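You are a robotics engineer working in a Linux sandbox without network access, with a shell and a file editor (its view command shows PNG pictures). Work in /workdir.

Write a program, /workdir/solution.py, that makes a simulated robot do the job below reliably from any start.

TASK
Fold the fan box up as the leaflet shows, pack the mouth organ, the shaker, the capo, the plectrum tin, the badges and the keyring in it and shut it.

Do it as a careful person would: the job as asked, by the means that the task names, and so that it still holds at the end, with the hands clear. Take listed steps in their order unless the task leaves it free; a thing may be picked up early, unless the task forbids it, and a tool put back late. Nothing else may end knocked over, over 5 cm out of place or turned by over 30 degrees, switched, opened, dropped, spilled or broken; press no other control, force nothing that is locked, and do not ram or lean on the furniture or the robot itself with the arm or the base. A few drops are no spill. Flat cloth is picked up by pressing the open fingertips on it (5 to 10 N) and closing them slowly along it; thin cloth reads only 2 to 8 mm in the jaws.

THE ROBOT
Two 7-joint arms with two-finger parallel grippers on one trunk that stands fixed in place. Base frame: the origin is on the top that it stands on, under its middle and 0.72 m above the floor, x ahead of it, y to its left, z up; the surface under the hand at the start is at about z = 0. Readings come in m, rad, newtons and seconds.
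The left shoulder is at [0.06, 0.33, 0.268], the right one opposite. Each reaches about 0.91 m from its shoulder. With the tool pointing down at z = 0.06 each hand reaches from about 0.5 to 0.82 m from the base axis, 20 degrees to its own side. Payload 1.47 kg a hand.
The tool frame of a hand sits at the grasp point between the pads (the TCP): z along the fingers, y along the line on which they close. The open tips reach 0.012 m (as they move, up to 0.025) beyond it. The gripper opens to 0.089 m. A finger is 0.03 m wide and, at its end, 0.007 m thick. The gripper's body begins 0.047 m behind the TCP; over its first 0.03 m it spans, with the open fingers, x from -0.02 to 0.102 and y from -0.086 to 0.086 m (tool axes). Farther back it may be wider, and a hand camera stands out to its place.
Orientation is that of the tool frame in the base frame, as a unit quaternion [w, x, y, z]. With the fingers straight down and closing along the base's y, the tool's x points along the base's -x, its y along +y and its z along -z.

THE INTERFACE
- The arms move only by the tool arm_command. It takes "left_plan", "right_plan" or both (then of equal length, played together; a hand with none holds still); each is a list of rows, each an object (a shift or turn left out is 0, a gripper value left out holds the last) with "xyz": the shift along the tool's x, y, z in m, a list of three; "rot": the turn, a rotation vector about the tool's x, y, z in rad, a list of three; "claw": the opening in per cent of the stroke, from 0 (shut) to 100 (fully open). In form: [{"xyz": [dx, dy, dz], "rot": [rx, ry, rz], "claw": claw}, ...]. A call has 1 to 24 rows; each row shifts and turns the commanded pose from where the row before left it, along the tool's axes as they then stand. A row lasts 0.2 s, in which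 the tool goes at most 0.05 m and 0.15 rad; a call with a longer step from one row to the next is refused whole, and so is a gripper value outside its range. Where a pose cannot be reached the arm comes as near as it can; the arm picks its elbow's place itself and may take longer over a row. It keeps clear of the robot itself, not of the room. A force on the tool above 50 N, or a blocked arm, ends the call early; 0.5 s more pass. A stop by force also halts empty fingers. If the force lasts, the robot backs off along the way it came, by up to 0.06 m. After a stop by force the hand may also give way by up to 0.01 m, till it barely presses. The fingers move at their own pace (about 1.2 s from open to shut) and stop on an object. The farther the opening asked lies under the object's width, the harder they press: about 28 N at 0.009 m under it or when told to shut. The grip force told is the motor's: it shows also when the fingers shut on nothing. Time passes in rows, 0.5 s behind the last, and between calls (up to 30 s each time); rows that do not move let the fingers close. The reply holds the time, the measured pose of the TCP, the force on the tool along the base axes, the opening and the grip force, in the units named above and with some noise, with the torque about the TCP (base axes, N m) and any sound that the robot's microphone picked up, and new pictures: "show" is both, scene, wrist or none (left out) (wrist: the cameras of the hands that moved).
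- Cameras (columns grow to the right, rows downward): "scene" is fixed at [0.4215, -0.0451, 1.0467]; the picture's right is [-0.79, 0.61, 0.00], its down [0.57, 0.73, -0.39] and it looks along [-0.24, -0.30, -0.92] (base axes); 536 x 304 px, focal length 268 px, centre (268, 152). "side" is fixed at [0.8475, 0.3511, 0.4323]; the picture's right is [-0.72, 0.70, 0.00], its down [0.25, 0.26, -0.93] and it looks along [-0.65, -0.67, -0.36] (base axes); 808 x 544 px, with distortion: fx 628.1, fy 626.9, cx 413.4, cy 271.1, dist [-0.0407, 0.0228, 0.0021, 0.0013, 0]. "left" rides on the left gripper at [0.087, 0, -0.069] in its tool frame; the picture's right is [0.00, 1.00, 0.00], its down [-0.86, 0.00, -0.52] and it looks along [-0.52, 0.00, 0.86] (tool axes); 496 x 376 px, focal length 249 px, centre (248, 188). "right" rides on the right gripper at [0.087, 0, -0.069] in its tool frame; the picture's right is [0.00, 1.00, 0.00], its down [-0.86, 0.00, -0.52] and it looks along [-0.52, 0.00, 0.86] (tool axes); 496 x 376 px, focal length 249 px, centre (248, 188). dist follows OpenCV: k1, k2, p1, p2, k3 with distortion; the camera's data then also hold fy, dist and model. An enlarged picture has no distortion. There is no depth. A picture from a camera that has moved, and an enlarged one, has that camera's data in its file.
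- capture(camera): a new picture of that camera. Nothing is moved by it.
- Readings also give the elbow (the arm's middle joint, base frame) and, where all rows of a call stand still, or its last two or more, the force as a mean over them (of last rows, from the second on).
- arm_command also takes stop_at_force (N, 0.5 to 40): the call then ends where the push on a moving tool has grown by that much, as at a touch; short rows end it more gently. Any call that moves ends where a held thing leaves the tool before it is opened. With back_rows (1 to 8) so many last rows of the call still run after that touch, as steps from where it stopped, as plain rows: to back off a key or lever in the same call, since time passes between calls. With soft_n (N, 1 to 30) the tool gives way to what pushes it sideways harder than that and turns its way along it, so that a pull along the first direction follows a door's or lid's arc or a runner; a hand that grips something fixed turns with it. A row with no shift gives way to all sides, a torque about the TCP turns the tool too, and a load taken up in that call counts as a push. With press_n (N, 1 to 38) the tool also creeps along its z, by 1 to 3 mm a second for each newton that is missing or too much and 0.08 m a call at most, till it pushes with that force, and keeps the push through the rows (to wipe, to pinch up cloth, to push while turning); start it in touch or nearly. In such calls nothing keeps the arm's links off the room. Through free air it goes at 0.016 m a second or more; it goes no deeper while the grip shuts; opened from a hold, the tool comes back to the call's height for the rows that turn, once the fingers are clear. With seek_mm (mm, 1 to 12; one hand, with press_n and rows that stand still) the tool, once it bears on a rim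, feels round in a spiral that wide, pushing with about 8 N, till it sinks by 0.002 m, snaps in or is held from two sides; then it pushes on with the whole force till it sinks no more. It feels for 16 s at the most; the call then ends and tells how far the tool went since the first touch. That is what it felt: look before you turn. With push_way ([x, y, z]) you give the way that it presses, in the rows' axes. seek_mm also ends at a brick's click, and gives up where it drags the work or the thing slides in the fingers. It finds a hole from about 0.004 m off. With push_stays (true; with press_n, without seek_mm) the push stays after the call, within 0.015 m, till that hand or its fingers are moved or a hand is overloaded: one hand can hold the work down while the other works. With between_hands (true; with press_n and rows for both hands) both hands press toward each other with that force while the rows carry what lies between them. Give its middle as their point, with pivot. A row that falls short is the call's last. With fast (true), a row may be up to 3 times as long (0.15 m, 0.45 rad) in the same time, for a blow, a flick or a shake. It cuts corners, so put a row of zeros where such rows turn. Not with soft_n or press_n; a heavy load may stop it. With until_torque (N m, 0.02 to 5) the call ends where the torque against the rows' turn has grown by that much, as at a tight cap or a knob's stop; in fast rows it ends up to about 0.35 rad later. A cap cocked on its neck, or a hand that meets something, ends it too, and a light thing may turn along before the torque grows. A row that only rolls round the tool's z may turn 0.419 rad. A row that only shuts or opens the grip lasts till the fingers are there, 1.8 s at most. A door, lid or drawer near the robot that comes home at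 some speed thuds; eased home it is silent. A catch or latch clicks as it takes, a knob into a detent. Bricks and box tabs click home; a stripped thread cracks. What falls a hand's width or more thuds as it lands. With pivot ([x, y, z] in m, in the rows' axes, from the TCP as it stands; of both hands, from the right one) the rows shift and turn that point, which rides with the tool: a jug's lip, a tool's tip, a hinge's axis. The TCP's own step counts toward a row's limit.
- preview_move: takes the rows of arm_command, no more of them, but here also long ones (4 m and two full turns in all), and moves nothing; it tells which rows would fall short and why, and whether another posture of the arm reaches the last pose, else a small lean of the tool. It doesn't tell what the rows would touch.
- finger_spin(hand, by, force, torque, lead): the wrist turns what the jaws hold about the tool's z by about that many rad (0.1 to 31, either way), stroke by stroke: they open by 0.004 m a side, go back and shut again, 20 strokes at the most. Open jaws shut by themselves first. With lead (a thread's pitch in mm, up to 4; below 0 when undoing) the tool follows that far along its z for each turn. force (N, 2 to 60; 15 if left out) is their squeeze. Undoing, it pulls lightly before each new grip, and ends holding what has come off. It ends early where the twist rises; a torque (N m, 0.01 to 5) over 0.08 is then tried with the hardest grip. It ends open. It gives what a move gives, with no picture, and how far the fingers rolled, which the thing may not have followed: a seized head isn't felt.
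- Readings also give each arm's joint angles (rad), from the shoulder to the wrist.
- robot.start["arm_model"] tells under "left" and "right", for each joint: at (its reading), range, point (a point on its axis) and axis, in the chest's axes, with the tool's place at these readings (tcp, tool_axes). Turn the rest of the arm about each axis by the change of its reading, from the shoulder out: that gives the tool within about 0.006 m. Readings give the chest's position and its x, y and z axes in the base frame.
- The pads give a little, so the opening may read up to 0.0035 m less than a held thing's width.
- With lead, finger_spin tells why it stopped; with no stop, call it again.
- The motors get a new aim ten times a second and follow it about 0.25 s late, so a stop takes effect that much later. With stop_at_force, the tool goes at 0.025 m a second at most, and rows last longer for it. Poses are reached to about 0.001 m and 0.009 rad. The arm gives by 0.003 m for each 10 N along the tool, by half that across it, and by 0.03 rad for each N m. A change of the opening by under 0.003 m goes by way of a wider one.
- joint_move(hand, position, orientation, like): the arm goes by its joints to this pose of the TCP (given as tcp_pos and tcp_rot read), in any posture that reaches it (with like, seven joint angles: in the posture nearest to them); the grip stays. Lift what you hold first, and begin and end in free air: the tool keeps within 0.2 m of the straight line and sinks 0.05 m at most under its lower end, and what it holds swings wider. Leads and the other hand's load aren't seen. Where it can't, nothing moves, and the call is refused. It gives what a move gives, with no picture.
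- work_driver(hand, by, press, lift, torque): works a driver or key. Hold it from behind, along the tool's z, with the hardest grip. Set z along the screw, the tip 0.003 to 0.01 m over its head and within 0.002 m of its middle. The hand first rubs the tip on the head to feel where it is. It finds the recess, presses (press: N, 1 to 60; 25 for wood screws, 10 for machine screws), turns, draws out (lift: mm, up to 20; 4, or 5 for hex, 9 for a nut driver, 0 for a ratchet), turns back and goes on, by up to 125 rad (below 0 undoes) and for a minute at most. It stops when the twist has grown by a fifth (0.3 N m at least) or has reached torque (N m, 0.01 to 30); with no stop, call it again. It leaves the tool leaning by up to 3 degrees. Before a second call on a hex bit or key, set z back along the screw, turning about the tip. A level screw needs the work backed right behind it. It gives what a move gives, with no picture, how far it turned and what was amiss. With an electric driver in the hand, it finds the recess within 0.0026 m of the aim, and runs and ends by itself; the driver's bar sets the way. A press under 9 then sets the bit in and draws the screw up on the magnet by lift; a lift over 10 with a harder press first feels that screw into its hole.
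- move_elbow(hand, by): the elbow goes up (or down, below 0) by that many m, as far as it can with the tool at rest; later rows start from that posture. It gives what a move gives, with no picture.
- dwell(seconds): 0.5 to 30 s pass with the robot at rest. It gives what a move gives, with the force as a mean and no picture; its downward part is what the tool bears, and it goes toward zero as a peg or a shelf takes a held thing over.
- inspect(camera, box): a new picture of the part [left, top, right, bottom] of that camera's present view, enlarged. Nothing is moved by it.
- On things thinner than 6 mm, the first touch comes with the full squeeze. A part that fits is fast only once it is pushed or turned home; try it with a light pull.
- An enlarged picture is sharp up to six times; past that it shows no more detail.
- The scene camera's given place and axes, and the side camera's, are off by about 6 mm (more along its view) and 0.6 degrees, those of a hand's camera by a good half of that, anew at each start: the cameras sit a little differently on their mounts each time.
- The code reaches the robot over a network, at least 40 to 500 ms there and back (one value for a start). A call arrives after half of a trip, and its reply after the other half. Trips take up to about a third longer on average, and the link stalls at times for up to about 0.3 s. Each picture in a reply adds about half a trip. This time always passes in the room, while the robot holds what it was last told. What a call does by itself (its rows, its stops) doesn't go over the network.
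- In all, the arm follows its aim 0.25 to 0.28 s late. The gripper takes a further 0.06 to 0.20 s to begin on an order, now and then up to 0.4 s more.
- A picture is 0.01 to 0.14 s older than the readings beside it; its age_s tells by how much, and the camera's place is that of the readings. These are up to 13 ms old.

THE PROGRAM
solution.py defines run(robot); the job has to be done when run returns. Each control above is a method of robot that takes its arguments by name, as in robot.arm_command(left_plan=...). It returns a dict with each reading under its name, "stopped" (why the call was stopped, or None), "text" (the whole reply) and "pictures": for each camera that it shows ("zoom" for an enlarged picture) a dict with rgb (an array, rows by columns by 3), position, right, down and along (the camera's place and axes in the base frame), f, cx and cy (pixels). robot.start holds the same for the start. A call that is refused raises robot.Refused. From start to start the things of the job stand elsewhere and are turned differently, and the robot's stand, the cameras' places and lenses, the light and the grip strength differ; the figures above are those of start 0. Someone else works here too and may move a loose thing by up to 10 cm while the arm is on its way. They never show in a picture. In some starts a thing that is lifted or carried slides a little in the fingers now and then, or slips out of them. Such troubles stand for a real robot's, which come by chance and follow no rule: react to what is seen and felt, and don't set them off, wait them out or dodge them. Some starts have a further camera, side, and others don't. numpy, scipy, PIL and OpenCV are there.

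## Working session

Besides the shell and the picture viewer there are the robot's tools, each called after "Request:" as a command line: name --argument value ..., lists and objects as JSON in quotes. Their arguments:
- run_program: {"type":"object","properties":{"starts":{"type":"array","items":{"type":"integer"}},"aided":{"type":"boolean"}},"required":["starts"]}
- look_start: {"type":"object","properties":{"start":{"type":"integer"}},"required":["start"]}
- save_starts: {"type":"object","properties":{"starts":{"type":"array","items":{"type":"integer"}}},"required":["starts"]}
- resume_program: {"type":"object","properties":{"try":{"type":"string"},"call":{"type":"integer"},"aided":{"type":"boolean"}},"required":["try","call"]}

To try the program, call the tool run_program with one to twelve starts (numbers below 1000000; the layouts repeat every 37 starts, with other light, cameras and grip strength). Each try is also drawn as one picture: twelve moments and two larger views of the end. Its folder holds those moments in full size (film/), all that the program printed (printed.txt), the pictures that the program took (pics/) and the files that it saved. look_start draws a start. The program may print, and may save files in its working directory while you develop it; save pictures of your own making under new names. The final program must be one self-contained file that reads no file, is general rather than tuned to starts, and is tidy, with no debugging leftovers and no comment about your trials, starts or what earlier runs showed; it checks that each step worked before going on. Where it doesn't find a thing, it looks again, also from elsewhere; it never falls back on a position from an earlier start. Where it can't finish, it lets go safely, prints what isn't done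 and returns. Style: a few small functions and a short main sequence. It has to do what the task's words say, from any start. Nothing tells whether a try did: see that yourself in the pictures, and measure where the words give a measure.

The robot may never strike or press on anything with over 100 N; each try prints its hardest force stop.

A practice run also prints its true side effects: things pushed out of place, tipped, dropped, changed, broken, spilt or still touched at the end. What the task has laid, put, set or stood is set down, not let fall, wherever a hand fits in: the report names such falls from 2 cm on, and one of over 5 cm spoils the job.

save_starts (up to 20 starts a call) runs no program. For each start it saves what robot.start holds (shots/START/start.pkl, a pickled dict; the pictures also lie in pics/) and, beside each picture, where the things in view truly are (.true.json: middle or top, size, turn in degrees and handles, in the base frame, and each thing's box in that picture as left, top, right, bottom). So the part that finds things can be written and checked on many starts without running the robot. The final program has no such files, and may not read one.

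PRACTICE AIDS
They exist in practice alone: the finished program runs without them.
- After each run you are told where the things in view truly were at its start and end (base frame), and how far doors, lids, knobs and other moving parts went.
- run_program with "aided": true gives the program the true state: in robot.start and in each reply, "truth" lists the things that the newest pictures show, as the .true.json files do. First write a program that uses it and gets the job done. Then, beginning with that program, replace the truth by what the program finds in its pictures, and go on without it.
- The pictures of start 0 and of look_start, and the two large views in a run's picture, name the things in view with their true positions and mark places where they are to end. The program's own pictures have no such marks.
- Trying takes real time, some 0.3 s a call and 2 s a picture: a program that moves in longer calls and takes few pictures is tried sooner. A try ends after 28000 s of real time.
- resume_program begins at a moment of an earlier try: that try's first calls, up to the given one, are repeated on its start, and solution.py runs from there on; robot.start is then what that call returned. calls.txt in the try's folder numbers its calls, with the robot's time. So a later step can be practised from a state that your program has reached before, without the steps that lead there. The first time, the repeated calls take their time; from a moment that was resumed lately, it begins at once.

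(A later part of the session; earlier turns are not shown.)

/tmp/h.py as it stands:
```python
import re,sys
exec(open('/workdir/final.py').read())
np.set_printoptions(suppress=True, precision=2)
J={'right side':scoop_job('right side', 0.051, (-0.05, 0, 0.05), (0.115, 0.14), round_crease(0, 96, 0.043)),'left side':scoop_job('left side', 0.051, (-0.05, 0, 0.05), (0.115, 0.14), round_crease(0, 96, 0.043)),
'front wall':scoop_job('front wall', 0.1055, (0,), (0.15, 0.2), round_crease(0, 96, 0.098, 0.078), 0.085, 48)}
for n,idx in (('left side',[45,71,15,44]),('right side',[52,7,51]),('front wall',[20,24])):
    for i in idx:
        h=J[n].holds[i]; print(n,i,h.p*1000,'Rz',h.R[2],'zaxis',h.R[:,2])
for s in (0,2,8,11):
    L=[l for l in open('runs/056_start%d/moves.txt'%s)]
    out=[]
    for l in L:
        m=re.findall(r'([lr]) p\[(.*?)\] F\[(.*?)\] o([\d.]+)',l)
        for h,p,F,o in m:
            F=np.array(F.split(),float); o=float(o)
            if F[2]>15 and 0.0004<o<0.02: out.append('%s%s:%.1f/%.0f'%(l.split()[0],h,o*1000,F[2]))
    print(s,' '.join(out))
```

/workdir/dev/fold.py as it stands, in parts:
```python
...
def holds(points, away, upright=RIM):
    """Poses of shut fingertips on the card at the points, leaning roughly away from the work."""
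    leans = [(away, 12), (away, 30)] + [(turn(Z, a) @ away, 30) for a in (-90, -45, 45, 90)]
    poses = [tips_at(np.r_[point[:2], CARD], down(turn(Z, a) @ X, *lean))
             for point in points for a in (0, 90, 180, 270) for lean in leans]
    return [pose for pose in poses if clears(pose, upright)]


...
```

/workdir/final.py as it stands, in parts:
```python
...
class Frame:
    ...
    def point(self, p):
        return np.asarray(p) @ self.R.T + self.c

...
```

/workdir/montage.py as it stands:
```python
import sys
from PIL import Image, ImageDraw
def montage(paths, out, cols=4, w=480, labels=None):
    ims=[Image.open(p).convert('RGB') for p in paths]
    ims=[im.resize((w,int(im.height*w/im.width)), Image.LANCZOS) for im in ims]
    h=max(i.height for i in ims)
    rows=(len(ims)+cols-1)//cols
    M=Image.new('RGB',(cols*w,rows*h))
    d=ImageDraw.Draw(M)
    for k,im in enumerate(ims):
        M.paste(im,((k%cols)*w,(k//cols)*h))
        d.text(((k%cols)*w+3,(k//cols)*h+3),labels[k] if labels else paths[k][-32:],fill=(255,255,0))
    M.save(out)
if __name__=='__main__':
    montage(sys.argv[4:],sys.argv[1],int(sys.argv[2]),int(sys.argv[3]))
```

```bash
cd /workdir && cat dev/e22.py; grep -n "def curl" -A16 keep/fold_055.py; grep -n "def lock" -B2 -A32 keep/fold_055.py | head -80; ls runs/04[5-9]*/ | head -30; for r in 046 047 048 049; do echo == $r; cut -c1-160 runs/${r}_start6/printed.txt | head -30; done
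```

```text
def rolled(box, pose, about, degrees):
    T = turn(box.R @ X, degrees); c = box.point(about)
    return Pose(c + T @ (pose.p - c), T @ pose.R, pose.o)
def lock(arms, box):
    hand, (path,) = hold_and_reach(arms, box, lock_job()); F = box.point([0, -0.09, 0.04])
    def show(tag): state(arms, hand, tag, box); peek(arms, tag, F, 0.16)
    arms.go(hand, path[:3]); lag = 0.0
    try:
        for pose in path[3:-4]:
            lag = arms.follow(hand, [pose], box.R @ Y, lag)
        show('low')
        low = path[-5]
        tilted = moved(rolled(box, low, front_point(0.002, 0.052), -10), box.R @ [0, 0.003, 0.003])._replace(o=0.03)
        arms.go(hand, tilted, rest=2); show('tilt')
        arms.grip(hand, 0); show('pinch'); log(arms.reading['text'])
        arms.grip(hand, 0.03); show('open')
        top = tips_at(box.point([0, -0.086, 0.055]), low.R)
        arms.go(hand, lifted(top, 0.1)._replace(o=0.03)); arms.grip(hand, 0)
        arms.go(hand, moved(top, 0.005 * Z), rest=2)
        for k in range(6):
            arms.go(hand, moved(top, -0.002 * k * Z), rest=2); show('seat')
            if arms.force(hand)[2] > 25: break
    except Trouble as e: log(e)
    arms.rise(hand); arms.rise(other_hand(hand)); peek(arms, 'free', F, 0.16)
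def run(robot):
    arms = begin(robot); box = resync(arms)
    lock(arms, box)
212:def curl_ways():
213-    """The hand on the inner wall, as the three front creases go through these angles."""
214-    def held(angles, camera, slant):
215-        R = turn(X, 90 - sum(angles)) @ turn(Y, slant) @ down(camera * X)
216-        return Pose(front_point(*on_strip(*angles, 0.043, 0)), R, 0.07)
217-    states = ((42, 17, 5), (35, 35, 20), (28, 55, 32), (25, 65, 39), (22, 75, 45))
218-    return [[held(angles, camera, slant) for angles in states] for camera in (1, -1) for slant in (0, -20, 20)]
219-
220-
221-def lock_job():
222-    """The outer fingertip stands the wall up while the inner one rolls the inner wall over the ears and down."""
223-    def prongs(camera, slant, d, z, lean, o):
224-        R = turn(X, lean) @ turn(Y, slant) @ down(camera * X)
225-        return Pose(front_point(d, z) - R @ [0, camera * o / 2, tip(o)], R, o)
226-    reach = [(0.105, 0.035, 50, 0.05), (0.05, 0.04, 50, 0.05), (0.022, 0.045, 50, 0.05)]
227-    roll = [(0.004, 0.046 - 0.001 * k, 50 - 10 * k, 0.05 - 0.0036 * k) for k in range(6)]
228-    roll += [(0.003, z, 0, o) for z, o in ((0.037, 0.028), (0.033, 0.025), (0.028, 0.024), (0.022, 0.024), (0.016, 0.024))]
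--
264:def curl(arms, box):
265-    paths = [[box.pose(p) for p in way] for way in curl_ways()]
266-    plan = arms.planner.alone([outline([p]) for p in paths], 0.005 * (np.arange(6) % 3 > 0))
267-    log('  curl', plan.hand, plan.index, 'room %.3f' % plan.room)
268-    hand, path = plan.hand, paths[plan.index]
269-    arms.park(other_hand(hand))
270-    arms.over(plan, path[0])
271-    arms.go(hand, path[0])
272-    arms.grip(hand, 0)
273-    arms.go(hand, [pose._replace(o=0) for pose in path[1:] + path[-2:0:-1]])
274-    arms.grip(hand, 0.05)
275-    arms.rise(hand)
276-
277-
278-def on_lid(wall, lid, flap=0, s=0.0, off=0.0):
279-    """The point s along the flap and off outside it, at these angles of the three rear creases."""
280-    angles = np.cumsum([wall, lid, flap, -90])
219-
220-
221:def lock_job():
222-    """The outer fingertip stands the wall up while the inner one rolls the inner wall over the ears and down."""
223-    def prongs(camera, slant, d, z, lean, o):
224-        R = turn(X, lean) @ turn(Y, slant) @ down(camera * X)
225-        return Pose(front_point(d, z) - R @ [0, camera * o / 2, tip(o)], R, o)
226-    reach = [(0.105, 0.035, 50, 0.05), (0.05, 0.04, 50, 0.05), (0.022, 0.045, 50, 0.05)]
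227-    roll = [(0.004, 0.046 - 0.001 * k, 50 - 10 * k, 0.05 - 0.0036 * k) for k in range(6)]
228-    roll += [(0.003, z, 0, o) for z, o in ((0.037, 0.028), (0.033, 0.025), (0.028, 0.024), (0.022, 0.024), (0.016, 0.024))]
229-    pinch = [(0.009, 0.02, -10, 0.03), (0.009, 0.02, -10, 0.014)]
230-    ways = [[[prongs(camera, slant, *step) for step in steps] for steps in (reach, roll, pinch)]
231-            for camera in (1, -1) for slant in (0, -12, 12)]
232-    return Job(ways, holds([(x, y) for x in (-0.03, 0.03) for y in (0.04, 0.115)], Y), 0)
233-
234-
235:def lock(arms, box):
236-    """Rolls the front over the ears, pinches the inner wall home and presses the rim till the tabs click."""
237-    hand, (reach, roll, pinch) = hold_and_reach(arms, box, lock_job())
238-    arms.heard.clear()
239-    arms.go(hand, reach)
240-    arms.follow(hand, roll, box.R @ Y)
241-    arms.go(hand, pinch[0])
242-    arms.rise(other_hand(hand))
243-    arms.go(hand, [Pose((pinch[0].p + pinch[1].p) / 2, pinch[1].R, 0.02), pinch[1]], rest=2)
244-    arms.grip(hand, 0)
245-    state(arms, hand, 'pinch', box); peek(arms, 'pinch', box.c)
246-    arms.grip(hand, 0.03)
247-    rim = Pose(box.point([0, -0.086, 0.055]) - pinch[1].R[:, 2] * tip(0), pinch[1].R, 0)
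248-    arms.go(hand, lifted(pinch[1], 0.1)._replace(o=0.03))
249-    arms.grip(hand, 0)
250-    arms.press(hand, rim, -14 * Z)
251-    state(arms, hand, 'rim', box); peek(arms, 'rim', box.c)
252-    arms.rise(hand)
253-    return arms.heard.count('click') >= 2
254-
255-
256-def wing_job(sx):
257-    return flap_job((sx * 0.0925, 0.245), sx * X, (-0.03, 0, 0.03), (0.085, 0.115), 0.0425)
258-
259-
260-def tuck_job():
261-    return flap_job((0, 0.3156), Y, (-0.03, 0, 0.03), (0.115, 0.14), 0.0425)
262-
263-
264-def curl(arms, box):
265-    paths = [[box.pose(p) for p in way] for way in curl_ways()]
266-    plan = arms.planner.alone([outline([p]) for p in paths], 0.005 * (np.arange(6) % 3 > 0))
267-    log('  curl', plan.hand, plan.index, 'room %.3f' % plan.room)
runs/045_start6/:
0000_a.png
0042_bent.png
0057_over.png
0060_side.png
0096_bent.png
0111_over.png
0115_side.png
0130_slid.png
0151_ear.png
0174_ear.png
0195_ear.png
0219_ear.png
0241_pre.png
0244_pre.png
0246_pre.png
0248_pre.png
0250_pre.png
0252_pre.png
0263_pre.png
0265_pre.png
0267_pre.png
0270_pre.png
0272_pre.png
0274_pre.png
0284_bent.png
0288_front.png
0306_curled.png
0324_squared.png
0339_squared.png
== 046
   a [0.342, 0.144] 14.0 fw=38 iw=2 lbe=82 lfe=86 ls=90 rfe=86 wt=49
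  plan right 2 38 room 0.090
   lock 1.3 r t360 e [-0.2 -1.3  0.6] F [-1.  -2.2  0.2] o 0.05
   lock [0.342, 0.144] 14.0 fw=86 iw=2 lbe=82 lfe=89 rbe=83 rfe=89 wt=51
   lock 1.1 r t362 e [ 0.3 -1.1  0.7] F [-1.1 -1.7  0.5] o 0.0463
   lock [0.342, 0.144] 14.0 fw=88 iw=2 lbe=82 lfe=90 rbe=83 rfe=90 wt=61
   lock 2.1 r t364 e [ 0.7 -2.1  0.8] F [-0.1 -0.9  1.2] o 0.0431
   lock [0.342, 0.144] 14.0 fw=87 iw=4 lbe=82 lfe=89 rbe=83 rfe=89 wt=74
   lock 1.6 r t366 e [ 0.2 -1.6  1.8] F [ 1.  -0.1  2.1] o 0.0392
   lock [0.342, 0.144] 14.0 fw=88 iw=5 lbe=82 lfe=90 rbe=83 rfe=90 wt=83
   lock 1.6 r t368 e [ 0.1 -1.6  2.3] F [ 0.4 -0.1  2.9] o 0.0358
   lock [0.342, 0.144] 14.0 fw=87 iw=8 lbe=82 lfe=90 rbe=83 rfe=90 wt=96
   lock 0.5 r t370 e [ 0.  -0.5  3.6] F [-1.2 -0.7  6.7] o 0.0324
   lock [0.342, 0.144] 14.0 fw=88 iw=18 lbe=82 lfe=90 rbe=83 rfe=90 wt=98
   lock -0.4 r t372 e [0.4 0.4 5.4] F [-2.4  0.2  9.2] o 0.0307
   lock [0.342, 0.144] 14.0 fw=88 iw=24 lbe=82 lfe=90 rbe=83 rfe=90 wt=98
   lock -1.4 r t374 e [0.6 1.4 5.9] F [-1.2  1.8  8.3] o 0.0262
   lock [0.342, 0.144] 14.0 fw=88 iw=37 lbe=82 lfe=90 rbe=83 rfe=90 wt=97
   lock -2.3 r t376 e [0.8 2.3 5.1] F [1.7 4.6 5.6] o 0.0205
   lock [0.342, 0.144] 14.0 fw=89 iw=53 lbe=82 lfe=90 rbe=83 rfe=90 wt=98
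   lock -3.6 r t378 e [0.4 3.6 7.1] F [-1.8  4.7 11.1] o 0.0175
   lock [0.342, 0.144] 14.0 fw=89 iw=62 lbe=82 lfe=90 rbe=83 rfe=90 wt=98
   lock -6.8 r t380 e [ 0.4  6.8 11. ] F [-2.2  7.6 15.6] o 0.0175
   lock [0.342, 0.144] 14.0 fw=89 iw=62 lbe=82 lfe=90 rbe=83 rfe=90 wt=97
jam
   free [0.343, 0.144] 15.0 fw=51 iw=34 lfe=88 rbe=83 rfe=88 rs=90 wt=55
== 047
   a [0.342, 0.144] 14.0 fw=38 iw=2 lbe=82 lfe=86 ls=90 rfe=86 wt=49
  plan right 2 38 room 0.088
   lock 0.9 r t360 e [ 0.  -0.9  0.9] F [-0.5 -2.9  0.7] o 0.05
   lock [0.342, 0.144] 14.0 fw=86 iw=2 lbe=82 lfe=89 rbe=83 rfe=89 wt=50
   lock 1.6 r t362 e [ 0.1 -1.6  0.1] F [-0.4 -1.2  0.9] o 0.0467
   lock [0.342, 0.144] 14.0 fw=86 iw=2 lbe=82 lfe=89 rbe=83 rfe=89 wt=63
   lock 0.9 r t364 e [ 0.1 -0.9  0.2] F [-0.4 -0.7  1.3] o 0.0428
   lock [0.342, 0.144] 14.0 fw=88 iw=4 lbe=82 lfe=90 rbe=83 rfe=90 wt=74
   lock 0.9 r t367 e [ 0.  -0.9  0.8] F [ 0.6 -0.6  2.4] o 0.0397
   lock [0.342, 0.144] 14.0 fw=87 iw=6 lbe=82 lfe=89 rbe=83 rfe=89 wt=86
   lock 0.7 r t369 e [-0.3 -0.7  1.9] F [ 0.9 -0.7  3.5] o 0.0358
   lock [0.342, 0.144] 14.0 fw=87 iw=9 lbe=82 lfe=90 rbe=83 rfe=90 wt=96
   lock -0.6 r t371 e [-0.   0.6  2.8] F [-0.8  0.2  6.3] o 0.0333
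   lock [0.342, 0.144] 14.0 fw=88 iw=19 lbe=82 lfe=90 rbe=83 rfe=90 wt=98
   lock -1.6 r t373 e [-0.3  1.6  4. ] F [0.  2.5 7.1] o 0.0298
   lock [0.342, 0.144] 14.0 fw=88 iw=27 lbe=82 lfe=90 rbe=83 rfe=90 wt=98
   lock -2.4 r t375 e [-0.4  2.4  4.5] F [1.4 4.1 5.5] o 0.026
   lock [0.342, 0.144] 14.0 fw=88 iw=38 lbe=82 lfe=90 rbe=83 rfe=90 wt=97
  stop right stopped in row 3 (right hand): the held thing left the tool; the commanded pose is now the measured one
   lock -1.2 r t378 e [0.1 1.2 3.5] F [-1.3  2.1  6.5] o 0.0243
   lock [0.342, 0.144] 14.0 fw=89 iw=52 lbe=82 lfe=90 rbe=83 rfe=90 wt=98
   lock 0.1 r t380 e [ 0.4 -0.1  1.9] F [0.4 2.5 5. ] o 0.0243
   lock [0.342, 0.144] 14.0 fw=89 iw=59 lbe=82 lfe=90 rbe=83 rfe=90 wt=98
   lock 0.2 r t382 e [-0.4 -0.2  1.6] F [0.3 2.4 3.5] o 0.0243
   lock [0.342, 0.144] 14.0 fw=89 iw=62 lbe=82 lfe=90 rbe=83 rfe=90 wt=97
   lock -1.2 r t384 e [-0.5  1.2  2.2] F [-2.1  2.1  6.2] o 0.0237
   lock [0.342, 0.143] 14.0 fw=89 iw=63 lbe=82 lfe=90 rbe=83 rfe=90 wt=97
   lock -3.0 r t386 e [-0.4  3.   2.3] F [-0.9  4.5  4.9] o 0.0223
   lock [0.343, 0.142] 14.0 fw=89 iw=68 lbe=82 lfe=90 rbe=83 rfe=90 wt=93
   lock -3.0 r t388 e [-0.3  3.   2.5] F [-0.1  4.7  5.2] o 0.0208
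== 048
   a [0.342, 0.144] 14.0 fw=38 iw=2 lbe=82 lfe=86 ls=90 rfe=86 wt=49
  plan right 2 38 room 0.088
   low r t374 e [-0.6  0.5  3. ] F [0.4 2.3 3.8] o 0.024
   low [0.342, 0.144] 14.0 fw=89 iw=62 lbe=82 lfe=90 rbe=83 rfe=90 wt=97
   tilt r t377 e [-0.4  0.8  1.6] F [-0.5  3.4  2.5] o 0.0307
   tilt [0.342, 0.144] 14.0 fw=89 iw=62 lbe=82 lfe=90 rbe=83 rfe=90 wt=97
   pinch r t379 e [ 0.6 -3.8  3.2] F [-2.4 -0.7  5.1] o 0.0138
   pinch [0.342, 0.145] 14.0 fw=90 iw=111 lbe=82 lfe=90 rbe=83 rfe=90 wt=69
   roll1 r t381 e [0.2 3.7 3.5] F [-0.5  4.5  4.3] o 0.0126
   roll1 [0.342, 0.145] 14.0 fw=90 iw=111 lbe=82 lfe=90 rbe=83 rfe=90 wt=69
   roll2 r t383 e [0.3 3.5 3.1] F [-0.5  5.2  4.4] o 0.0122
   roll2 [0.342, 0.145] 14.0 fw=90 iw=112 lbe=82 lfe=90 rbe=83 rfe=90 wt=68
   roll3 r t385 e [0.5 2.8 2.7] F [0.5 4.1 4. ] o 0.0101
   roll3 [0.343, 0.144] 14.0 fw=90 iw=112 lbe=82 lfe=90 rbe=83 rfe=90 wt=68
   roll4 r t387 e [0.3 2.9 2. ] F [2.1 4.9 2.1] o 0.009
   roll4 [0.343, 0.144] 14.0 fw=90 iw=112 lbe=82 lfe=90 rbe=83 rfe=90 wt=68
   roll5 r t388 e [0.  2.2 1.9] F [0.5 4.4 3.7] o 0.009
   roll5 [0.343, 0.144] 14.0 fw=90 iw=112 lbe=82 lfe=90 rbe=83 rfe=90 wt=68
   roll6 r t390 e [-0.1  1.1  1.3] F [1.  4.4 1.5] o 0.0094
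   roll6 [0.343, 0.143] 14.0 fw=90 iw=112 lbe=82 lfe=90 rbe=83 rfe=90 wt=68
   roll7 r t392 e [-0.1 -0.2  1. ] F [-0.2  2.3  3. ] o 0.0105
   roll7 [0.343, 0.143] 14.0 fw=90 iw=112 lbe=82 lfe=90 rbe=83 rfe=90 wt=67
   back r t394 e [-0.3  0.6  1.6] F [1.  3.3 2.1] o 0.0092
   back [0.342, 0.143] 14.0 fw=90 iw=110 lbe=82 lfe=90 rbe=83 rfe=90 wt=70
   free [0.342, 0.144] 14.0 fw=90 iw=104 lfe=90 rbe=83 rfe=90 rs=90 wt=75
== 049
   a [0.342, 0.144] 14.0 fw=38 iw=2 lbe=82 lfe=86 ls=90 rfe=86 wt=49
  plan right 2 38 room 0.088
  stop right stopped in row 3 (right hand): the held thing left the tool; the commanded pose is now the measured one
  stop right stopped in row 1 (right hand): the held thing left the tool; the commanded pose is now the measured one
   low r t376 e [0.1 0.3 0.7] F [0.7 1.6 3.6] o 0.0248
   low [0.342, 0.142] 14.0 fw=89 iw=61 lbe=82 lfe=90 rbe=83 rfe=90 wt=97
   tilt r t379 e [ 0.4 -0.5 -0.7] F [-0.3 -0.7  0.8] o 0.0317
   tilt [0.342, 0.142] 14.0 fw=89 iw=62 lbe=82 lfe=90 rbe=83 rfe=90 wt=97
   pinch r t381 e [ 2.1 -0.5  2.4] F [-0.5 -1.7  3.2] o 0.0137
   pinch [0.343, 0.149] 14.0 bw=0 fw=90 iw=111 lbe=82 lfe=90 rbe=83 rfe=90 wt=69
time: 380.8
left_tcp_pos: [0.3501, 0.2735, 0.0309]
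left_tcp_rot: [0.203, 0.959, 0.118, -0.158]
left_wrist_force: [-0.3, 0.2, 1.5]
left_mean force: [-0.24, 0.63, 1.51]
left_ft_torque: [0.03, -0.04, 0.0]
left_opening: 0.0
left_finger_force: 22.6
left_joint angles: [-0.141, 0.087, 0.082, 2.616, 0.576, 0.838, -0.29]
left_elbow: [0.139, 0.3352, 0.5554]
right_tcp_pos: [0.369, 0.0661, 0.0443]
right_tcp_rot: [0.088, 0.985, 0.116, -0.091]
right_wrist_force: [0.9, -3.4, 5.8]
right_mean force: [-0.05, -1.8, 3.24]
right_ft_torque: [0.87, 0.49, 0.13]
right_opening: 0.0137
right_finger_force: 27.9
right_joint angles: [0.859, 0.539, 0.054, 1.826, -0.024, 1.03, 0.689]
right_elbow: [0.1877, -0.182, 0.4953]
right joints allow a turn about the tool's z of: [2.967, -4.363]
```

```bash
cd /workdir && cat >> /tmp/h.py <<'EOF'
for i,dx in ((45,-0.0027),(71,-0.0027),(15,0.0035),(44,0)):
    h=J['left side'].holds[i]
    pts=np.array([[0.095+dx,y,0.0525] for y in np.arange(-0.09,0.09,0.01)])
    loc=(pts-h.p-[0,0,0.003*(dx<0)])@h.R
    k=np.argsort(np.linalg.norm(loc[:,:2],axis=1))[:5]
    print(i,(loc[np.sort(k)]*1000).round(0).tolist())
EOF
python3 /tmp/h.py | tail -4
```

```text
45 [[29.0, 20.0, -41.0], [30.0, 11.0, -37.0], [30.0, 1.0, -34.0], [31.0, -8.0, -30.0], [32.0, -17.0, -27.0]]
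71 [[29.0, 20.0, -41.0], [30.0, 11.0, -37.0], [30.0, 1.0, -34.0], [31.0, -8.0, -30.0], [32.0, -17.0, -27.0]]
15 [[36.0, 19.0, -32.0], [36.0, 9.0, -35.0], [35.0, 0.0, -39.0], [34.0, -9.0, -42.0], [34.0, -19.0, -46.0]]
44 [[23.0, 20.0, -38.0], [23.0, 10.0, -38.0], [23.0, 0.0, -38.0], [23.0, -10.0, -38.0], [23.0, -20.0, -38.0]]
```

```bash
cd /workdir && ls runs/056_start2/film/ runs/056_start2/pics | head -60 | tr '\n' ' '; python3 -c "
from PIL import Image
import glob
ims=[]
for n in range(20):
    for f in glob.glob('shots/%d/pics/000_side.png'%n): ims.append((n,f))
print(ims)
"
```

```text
runs/056_start2/film/: 00_0s.png 01_26s.png 02_62s.png 03_100s.png 04_129s.png 05_162s.png 06_206s.png 07_275s.png 08_342s.png 09_474s.png 10_592s.png 11_704s.png  runs/056_start2/pics: 000_left.json 000_left.png 000_right.json 000_right.png 000_scene.json 000_scene.png 000_side.json 000_side.png 009_left.json 009_left.png 011_left.json 011_left.png 014_left.json 014_left.png 019_right.json 019_right.png 021_right.json 021_right.png 024_right.json 024_right.png 029_left.json 029_left.png 030_right.json 030_right.png 035_left.json 035_left.png 036_right.json 036_right.png 042_left.json 042_left.png 089_left.json 089_left.png 090_right.json 090_right.png 093_right.json 093_right.png 107_left.json 107_left.png 108_right.json 108_right.png 110_right.json 110_right.png 130_left.json 130_left.png 131_right.json [(0, 'shots/0/pics/000_side.png'), (1, 'shots/1/pics/000_side.png'), (2, 'shots/2/pics/000_side.png'), (3, 'shots/3/pics/000_side.png'), (4, 'shots/4/pics/000_side.png'), (5, 'shots/5/pics/000_side.png'), (6, 'shots/6/pics/000_side.png'), (7, 'shots/7/pics/000_side.png'), (8, 'shots/8/pics/000_side.png'), (9, 'shots/9/pics/000_side.png'), (10, 'shots/10/pics/000_side.png'), (11, 'shots/11/pics/000_side.png'),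 (12, 'shots/12/pics/000_side.png'), (13, 'shots/13/pics/000_side.png'), (14, 'shots/14/pics/000_side.png'), (15, 'shots/15/pics/000_side.png'), (16, 'shots/16/pics/000_side.png'), (17, 'shots/17/pics/000_side.png'), (18, 'shots/18/pics/000_side.png'), (19, 'shots/19/pics/000_side.png')]
```

```bash
cd /workdir && python3 montage.py /tmp/m.png 3 520 shots/{1,4,10,15,18,19}/pics/000_side.png
```

```text
(no output)
```

View /tmp/m.png

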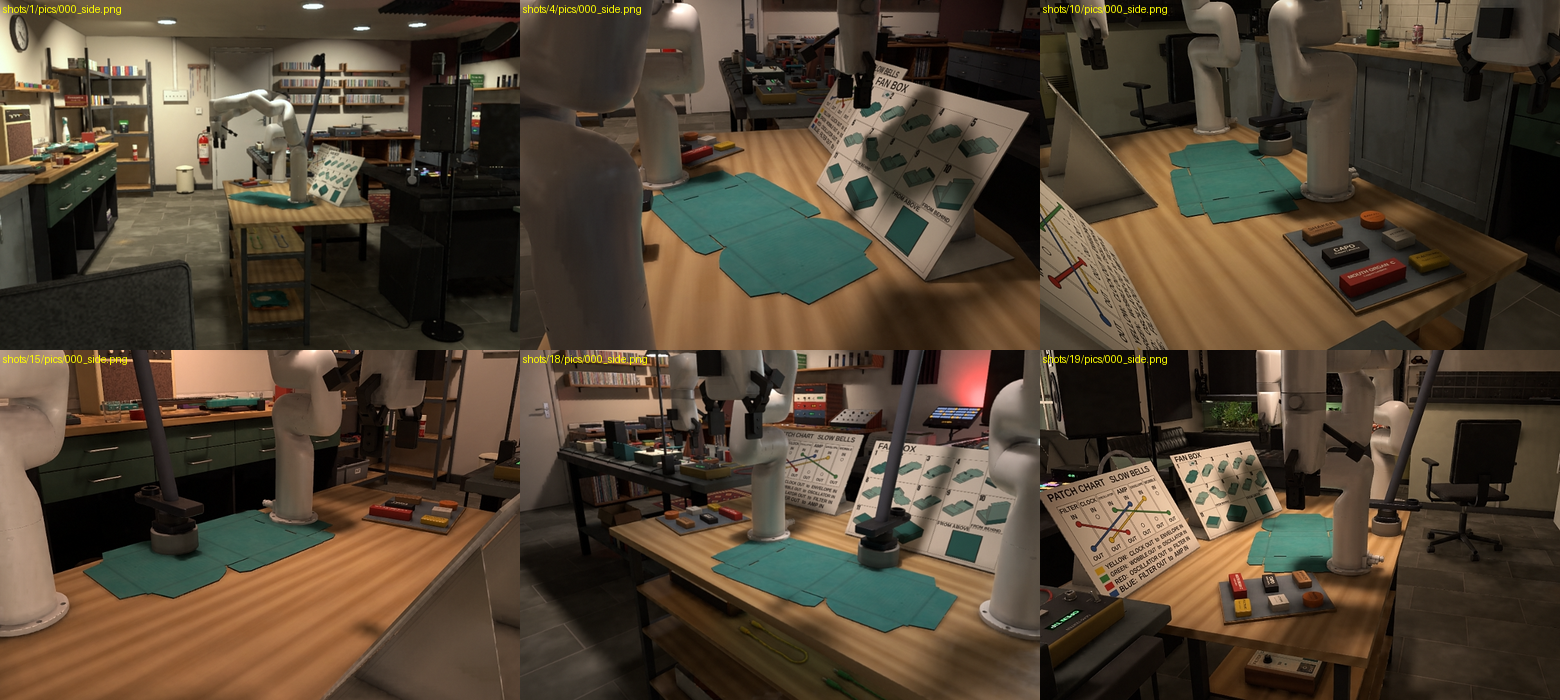

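```bash
cd /workdir && python3 -c "
from PIL import Image
a=Image.open('shots/19/pics/000_side.png').crop((340,20,540,270)).resize((640,800),Image.LANCZOS).point(lambda v:min(255,int(255*(v/255)**0.55)))
b=Image.open('shots/18/pics/000_side.png').crop((230,0,430,160)).resize((800,640),Image.LANCZOS).point(lambda v:min(255,int(255*(v/255)**0.55)))
im=Image.new('RGB',(1440,800)); im.paste(a,(0,0)); im.paste(b,(640,0)); im.save('/tmp/m.png')"
```

```text
(no output)
```

View /tmp/m.png

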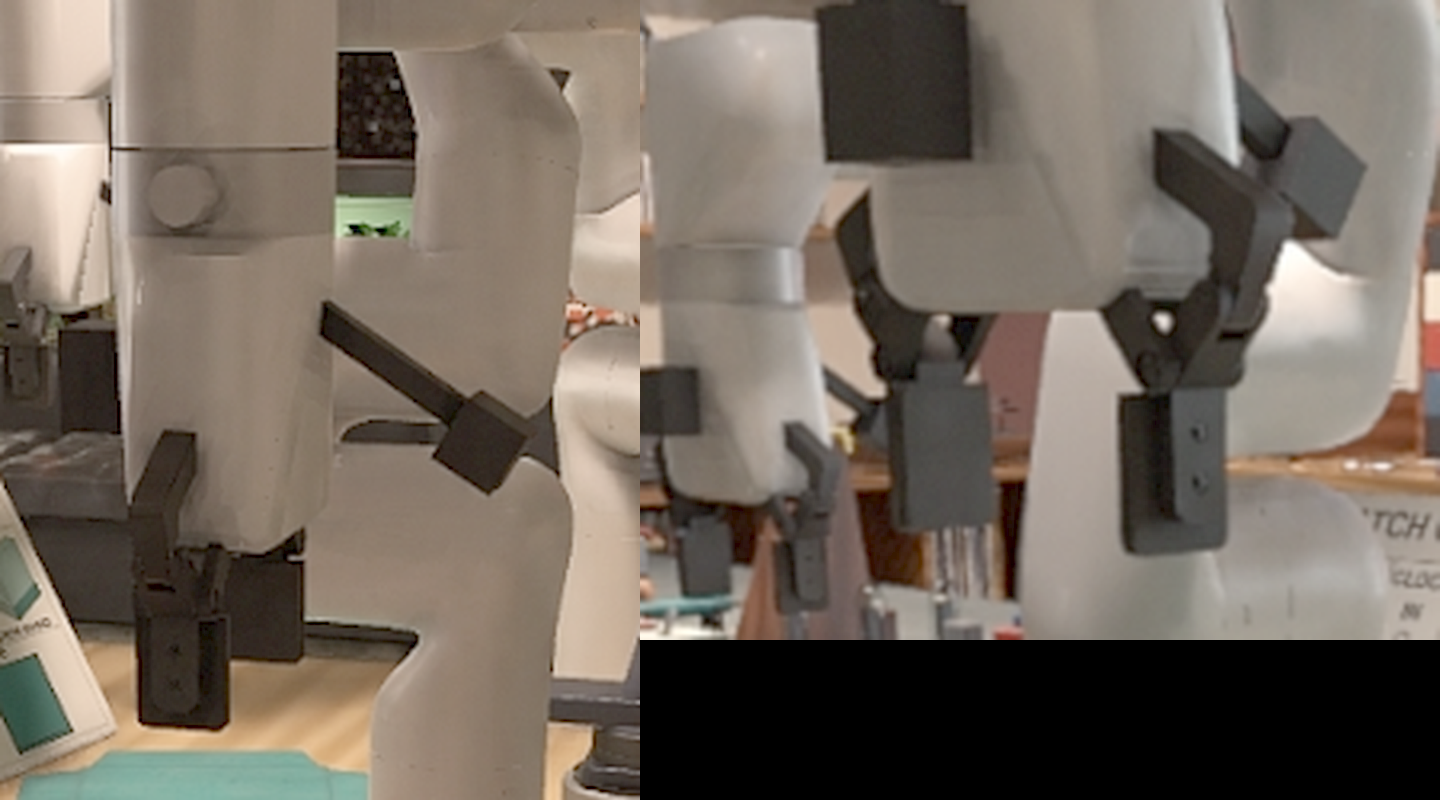

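```bash
cd /workdir && python3 -c "
from PIL import Image
a=Image.open('runs/056_start2/film/05_162s.png'); print(a.size)
w,h=a.size
a=a.crop((int(w*.4),int(h*.4),int(w*.85),int(h*.95))); a=a.resize((a.width*4,a.height*4),Image.LANCZOS).point(lambda v:min(255,int(255*(v/255)**0.6)))
b=Image.open('runs/056_start2/0085_look.jpg')
im=Image.new('RGB',(max(a.width,b.width),a.height+b.height)); im.paste(a,(0,0)); im.paste(b,(0,a.height)); im.save('/tmp/m.png')"
```

```text
(640, 400)
```

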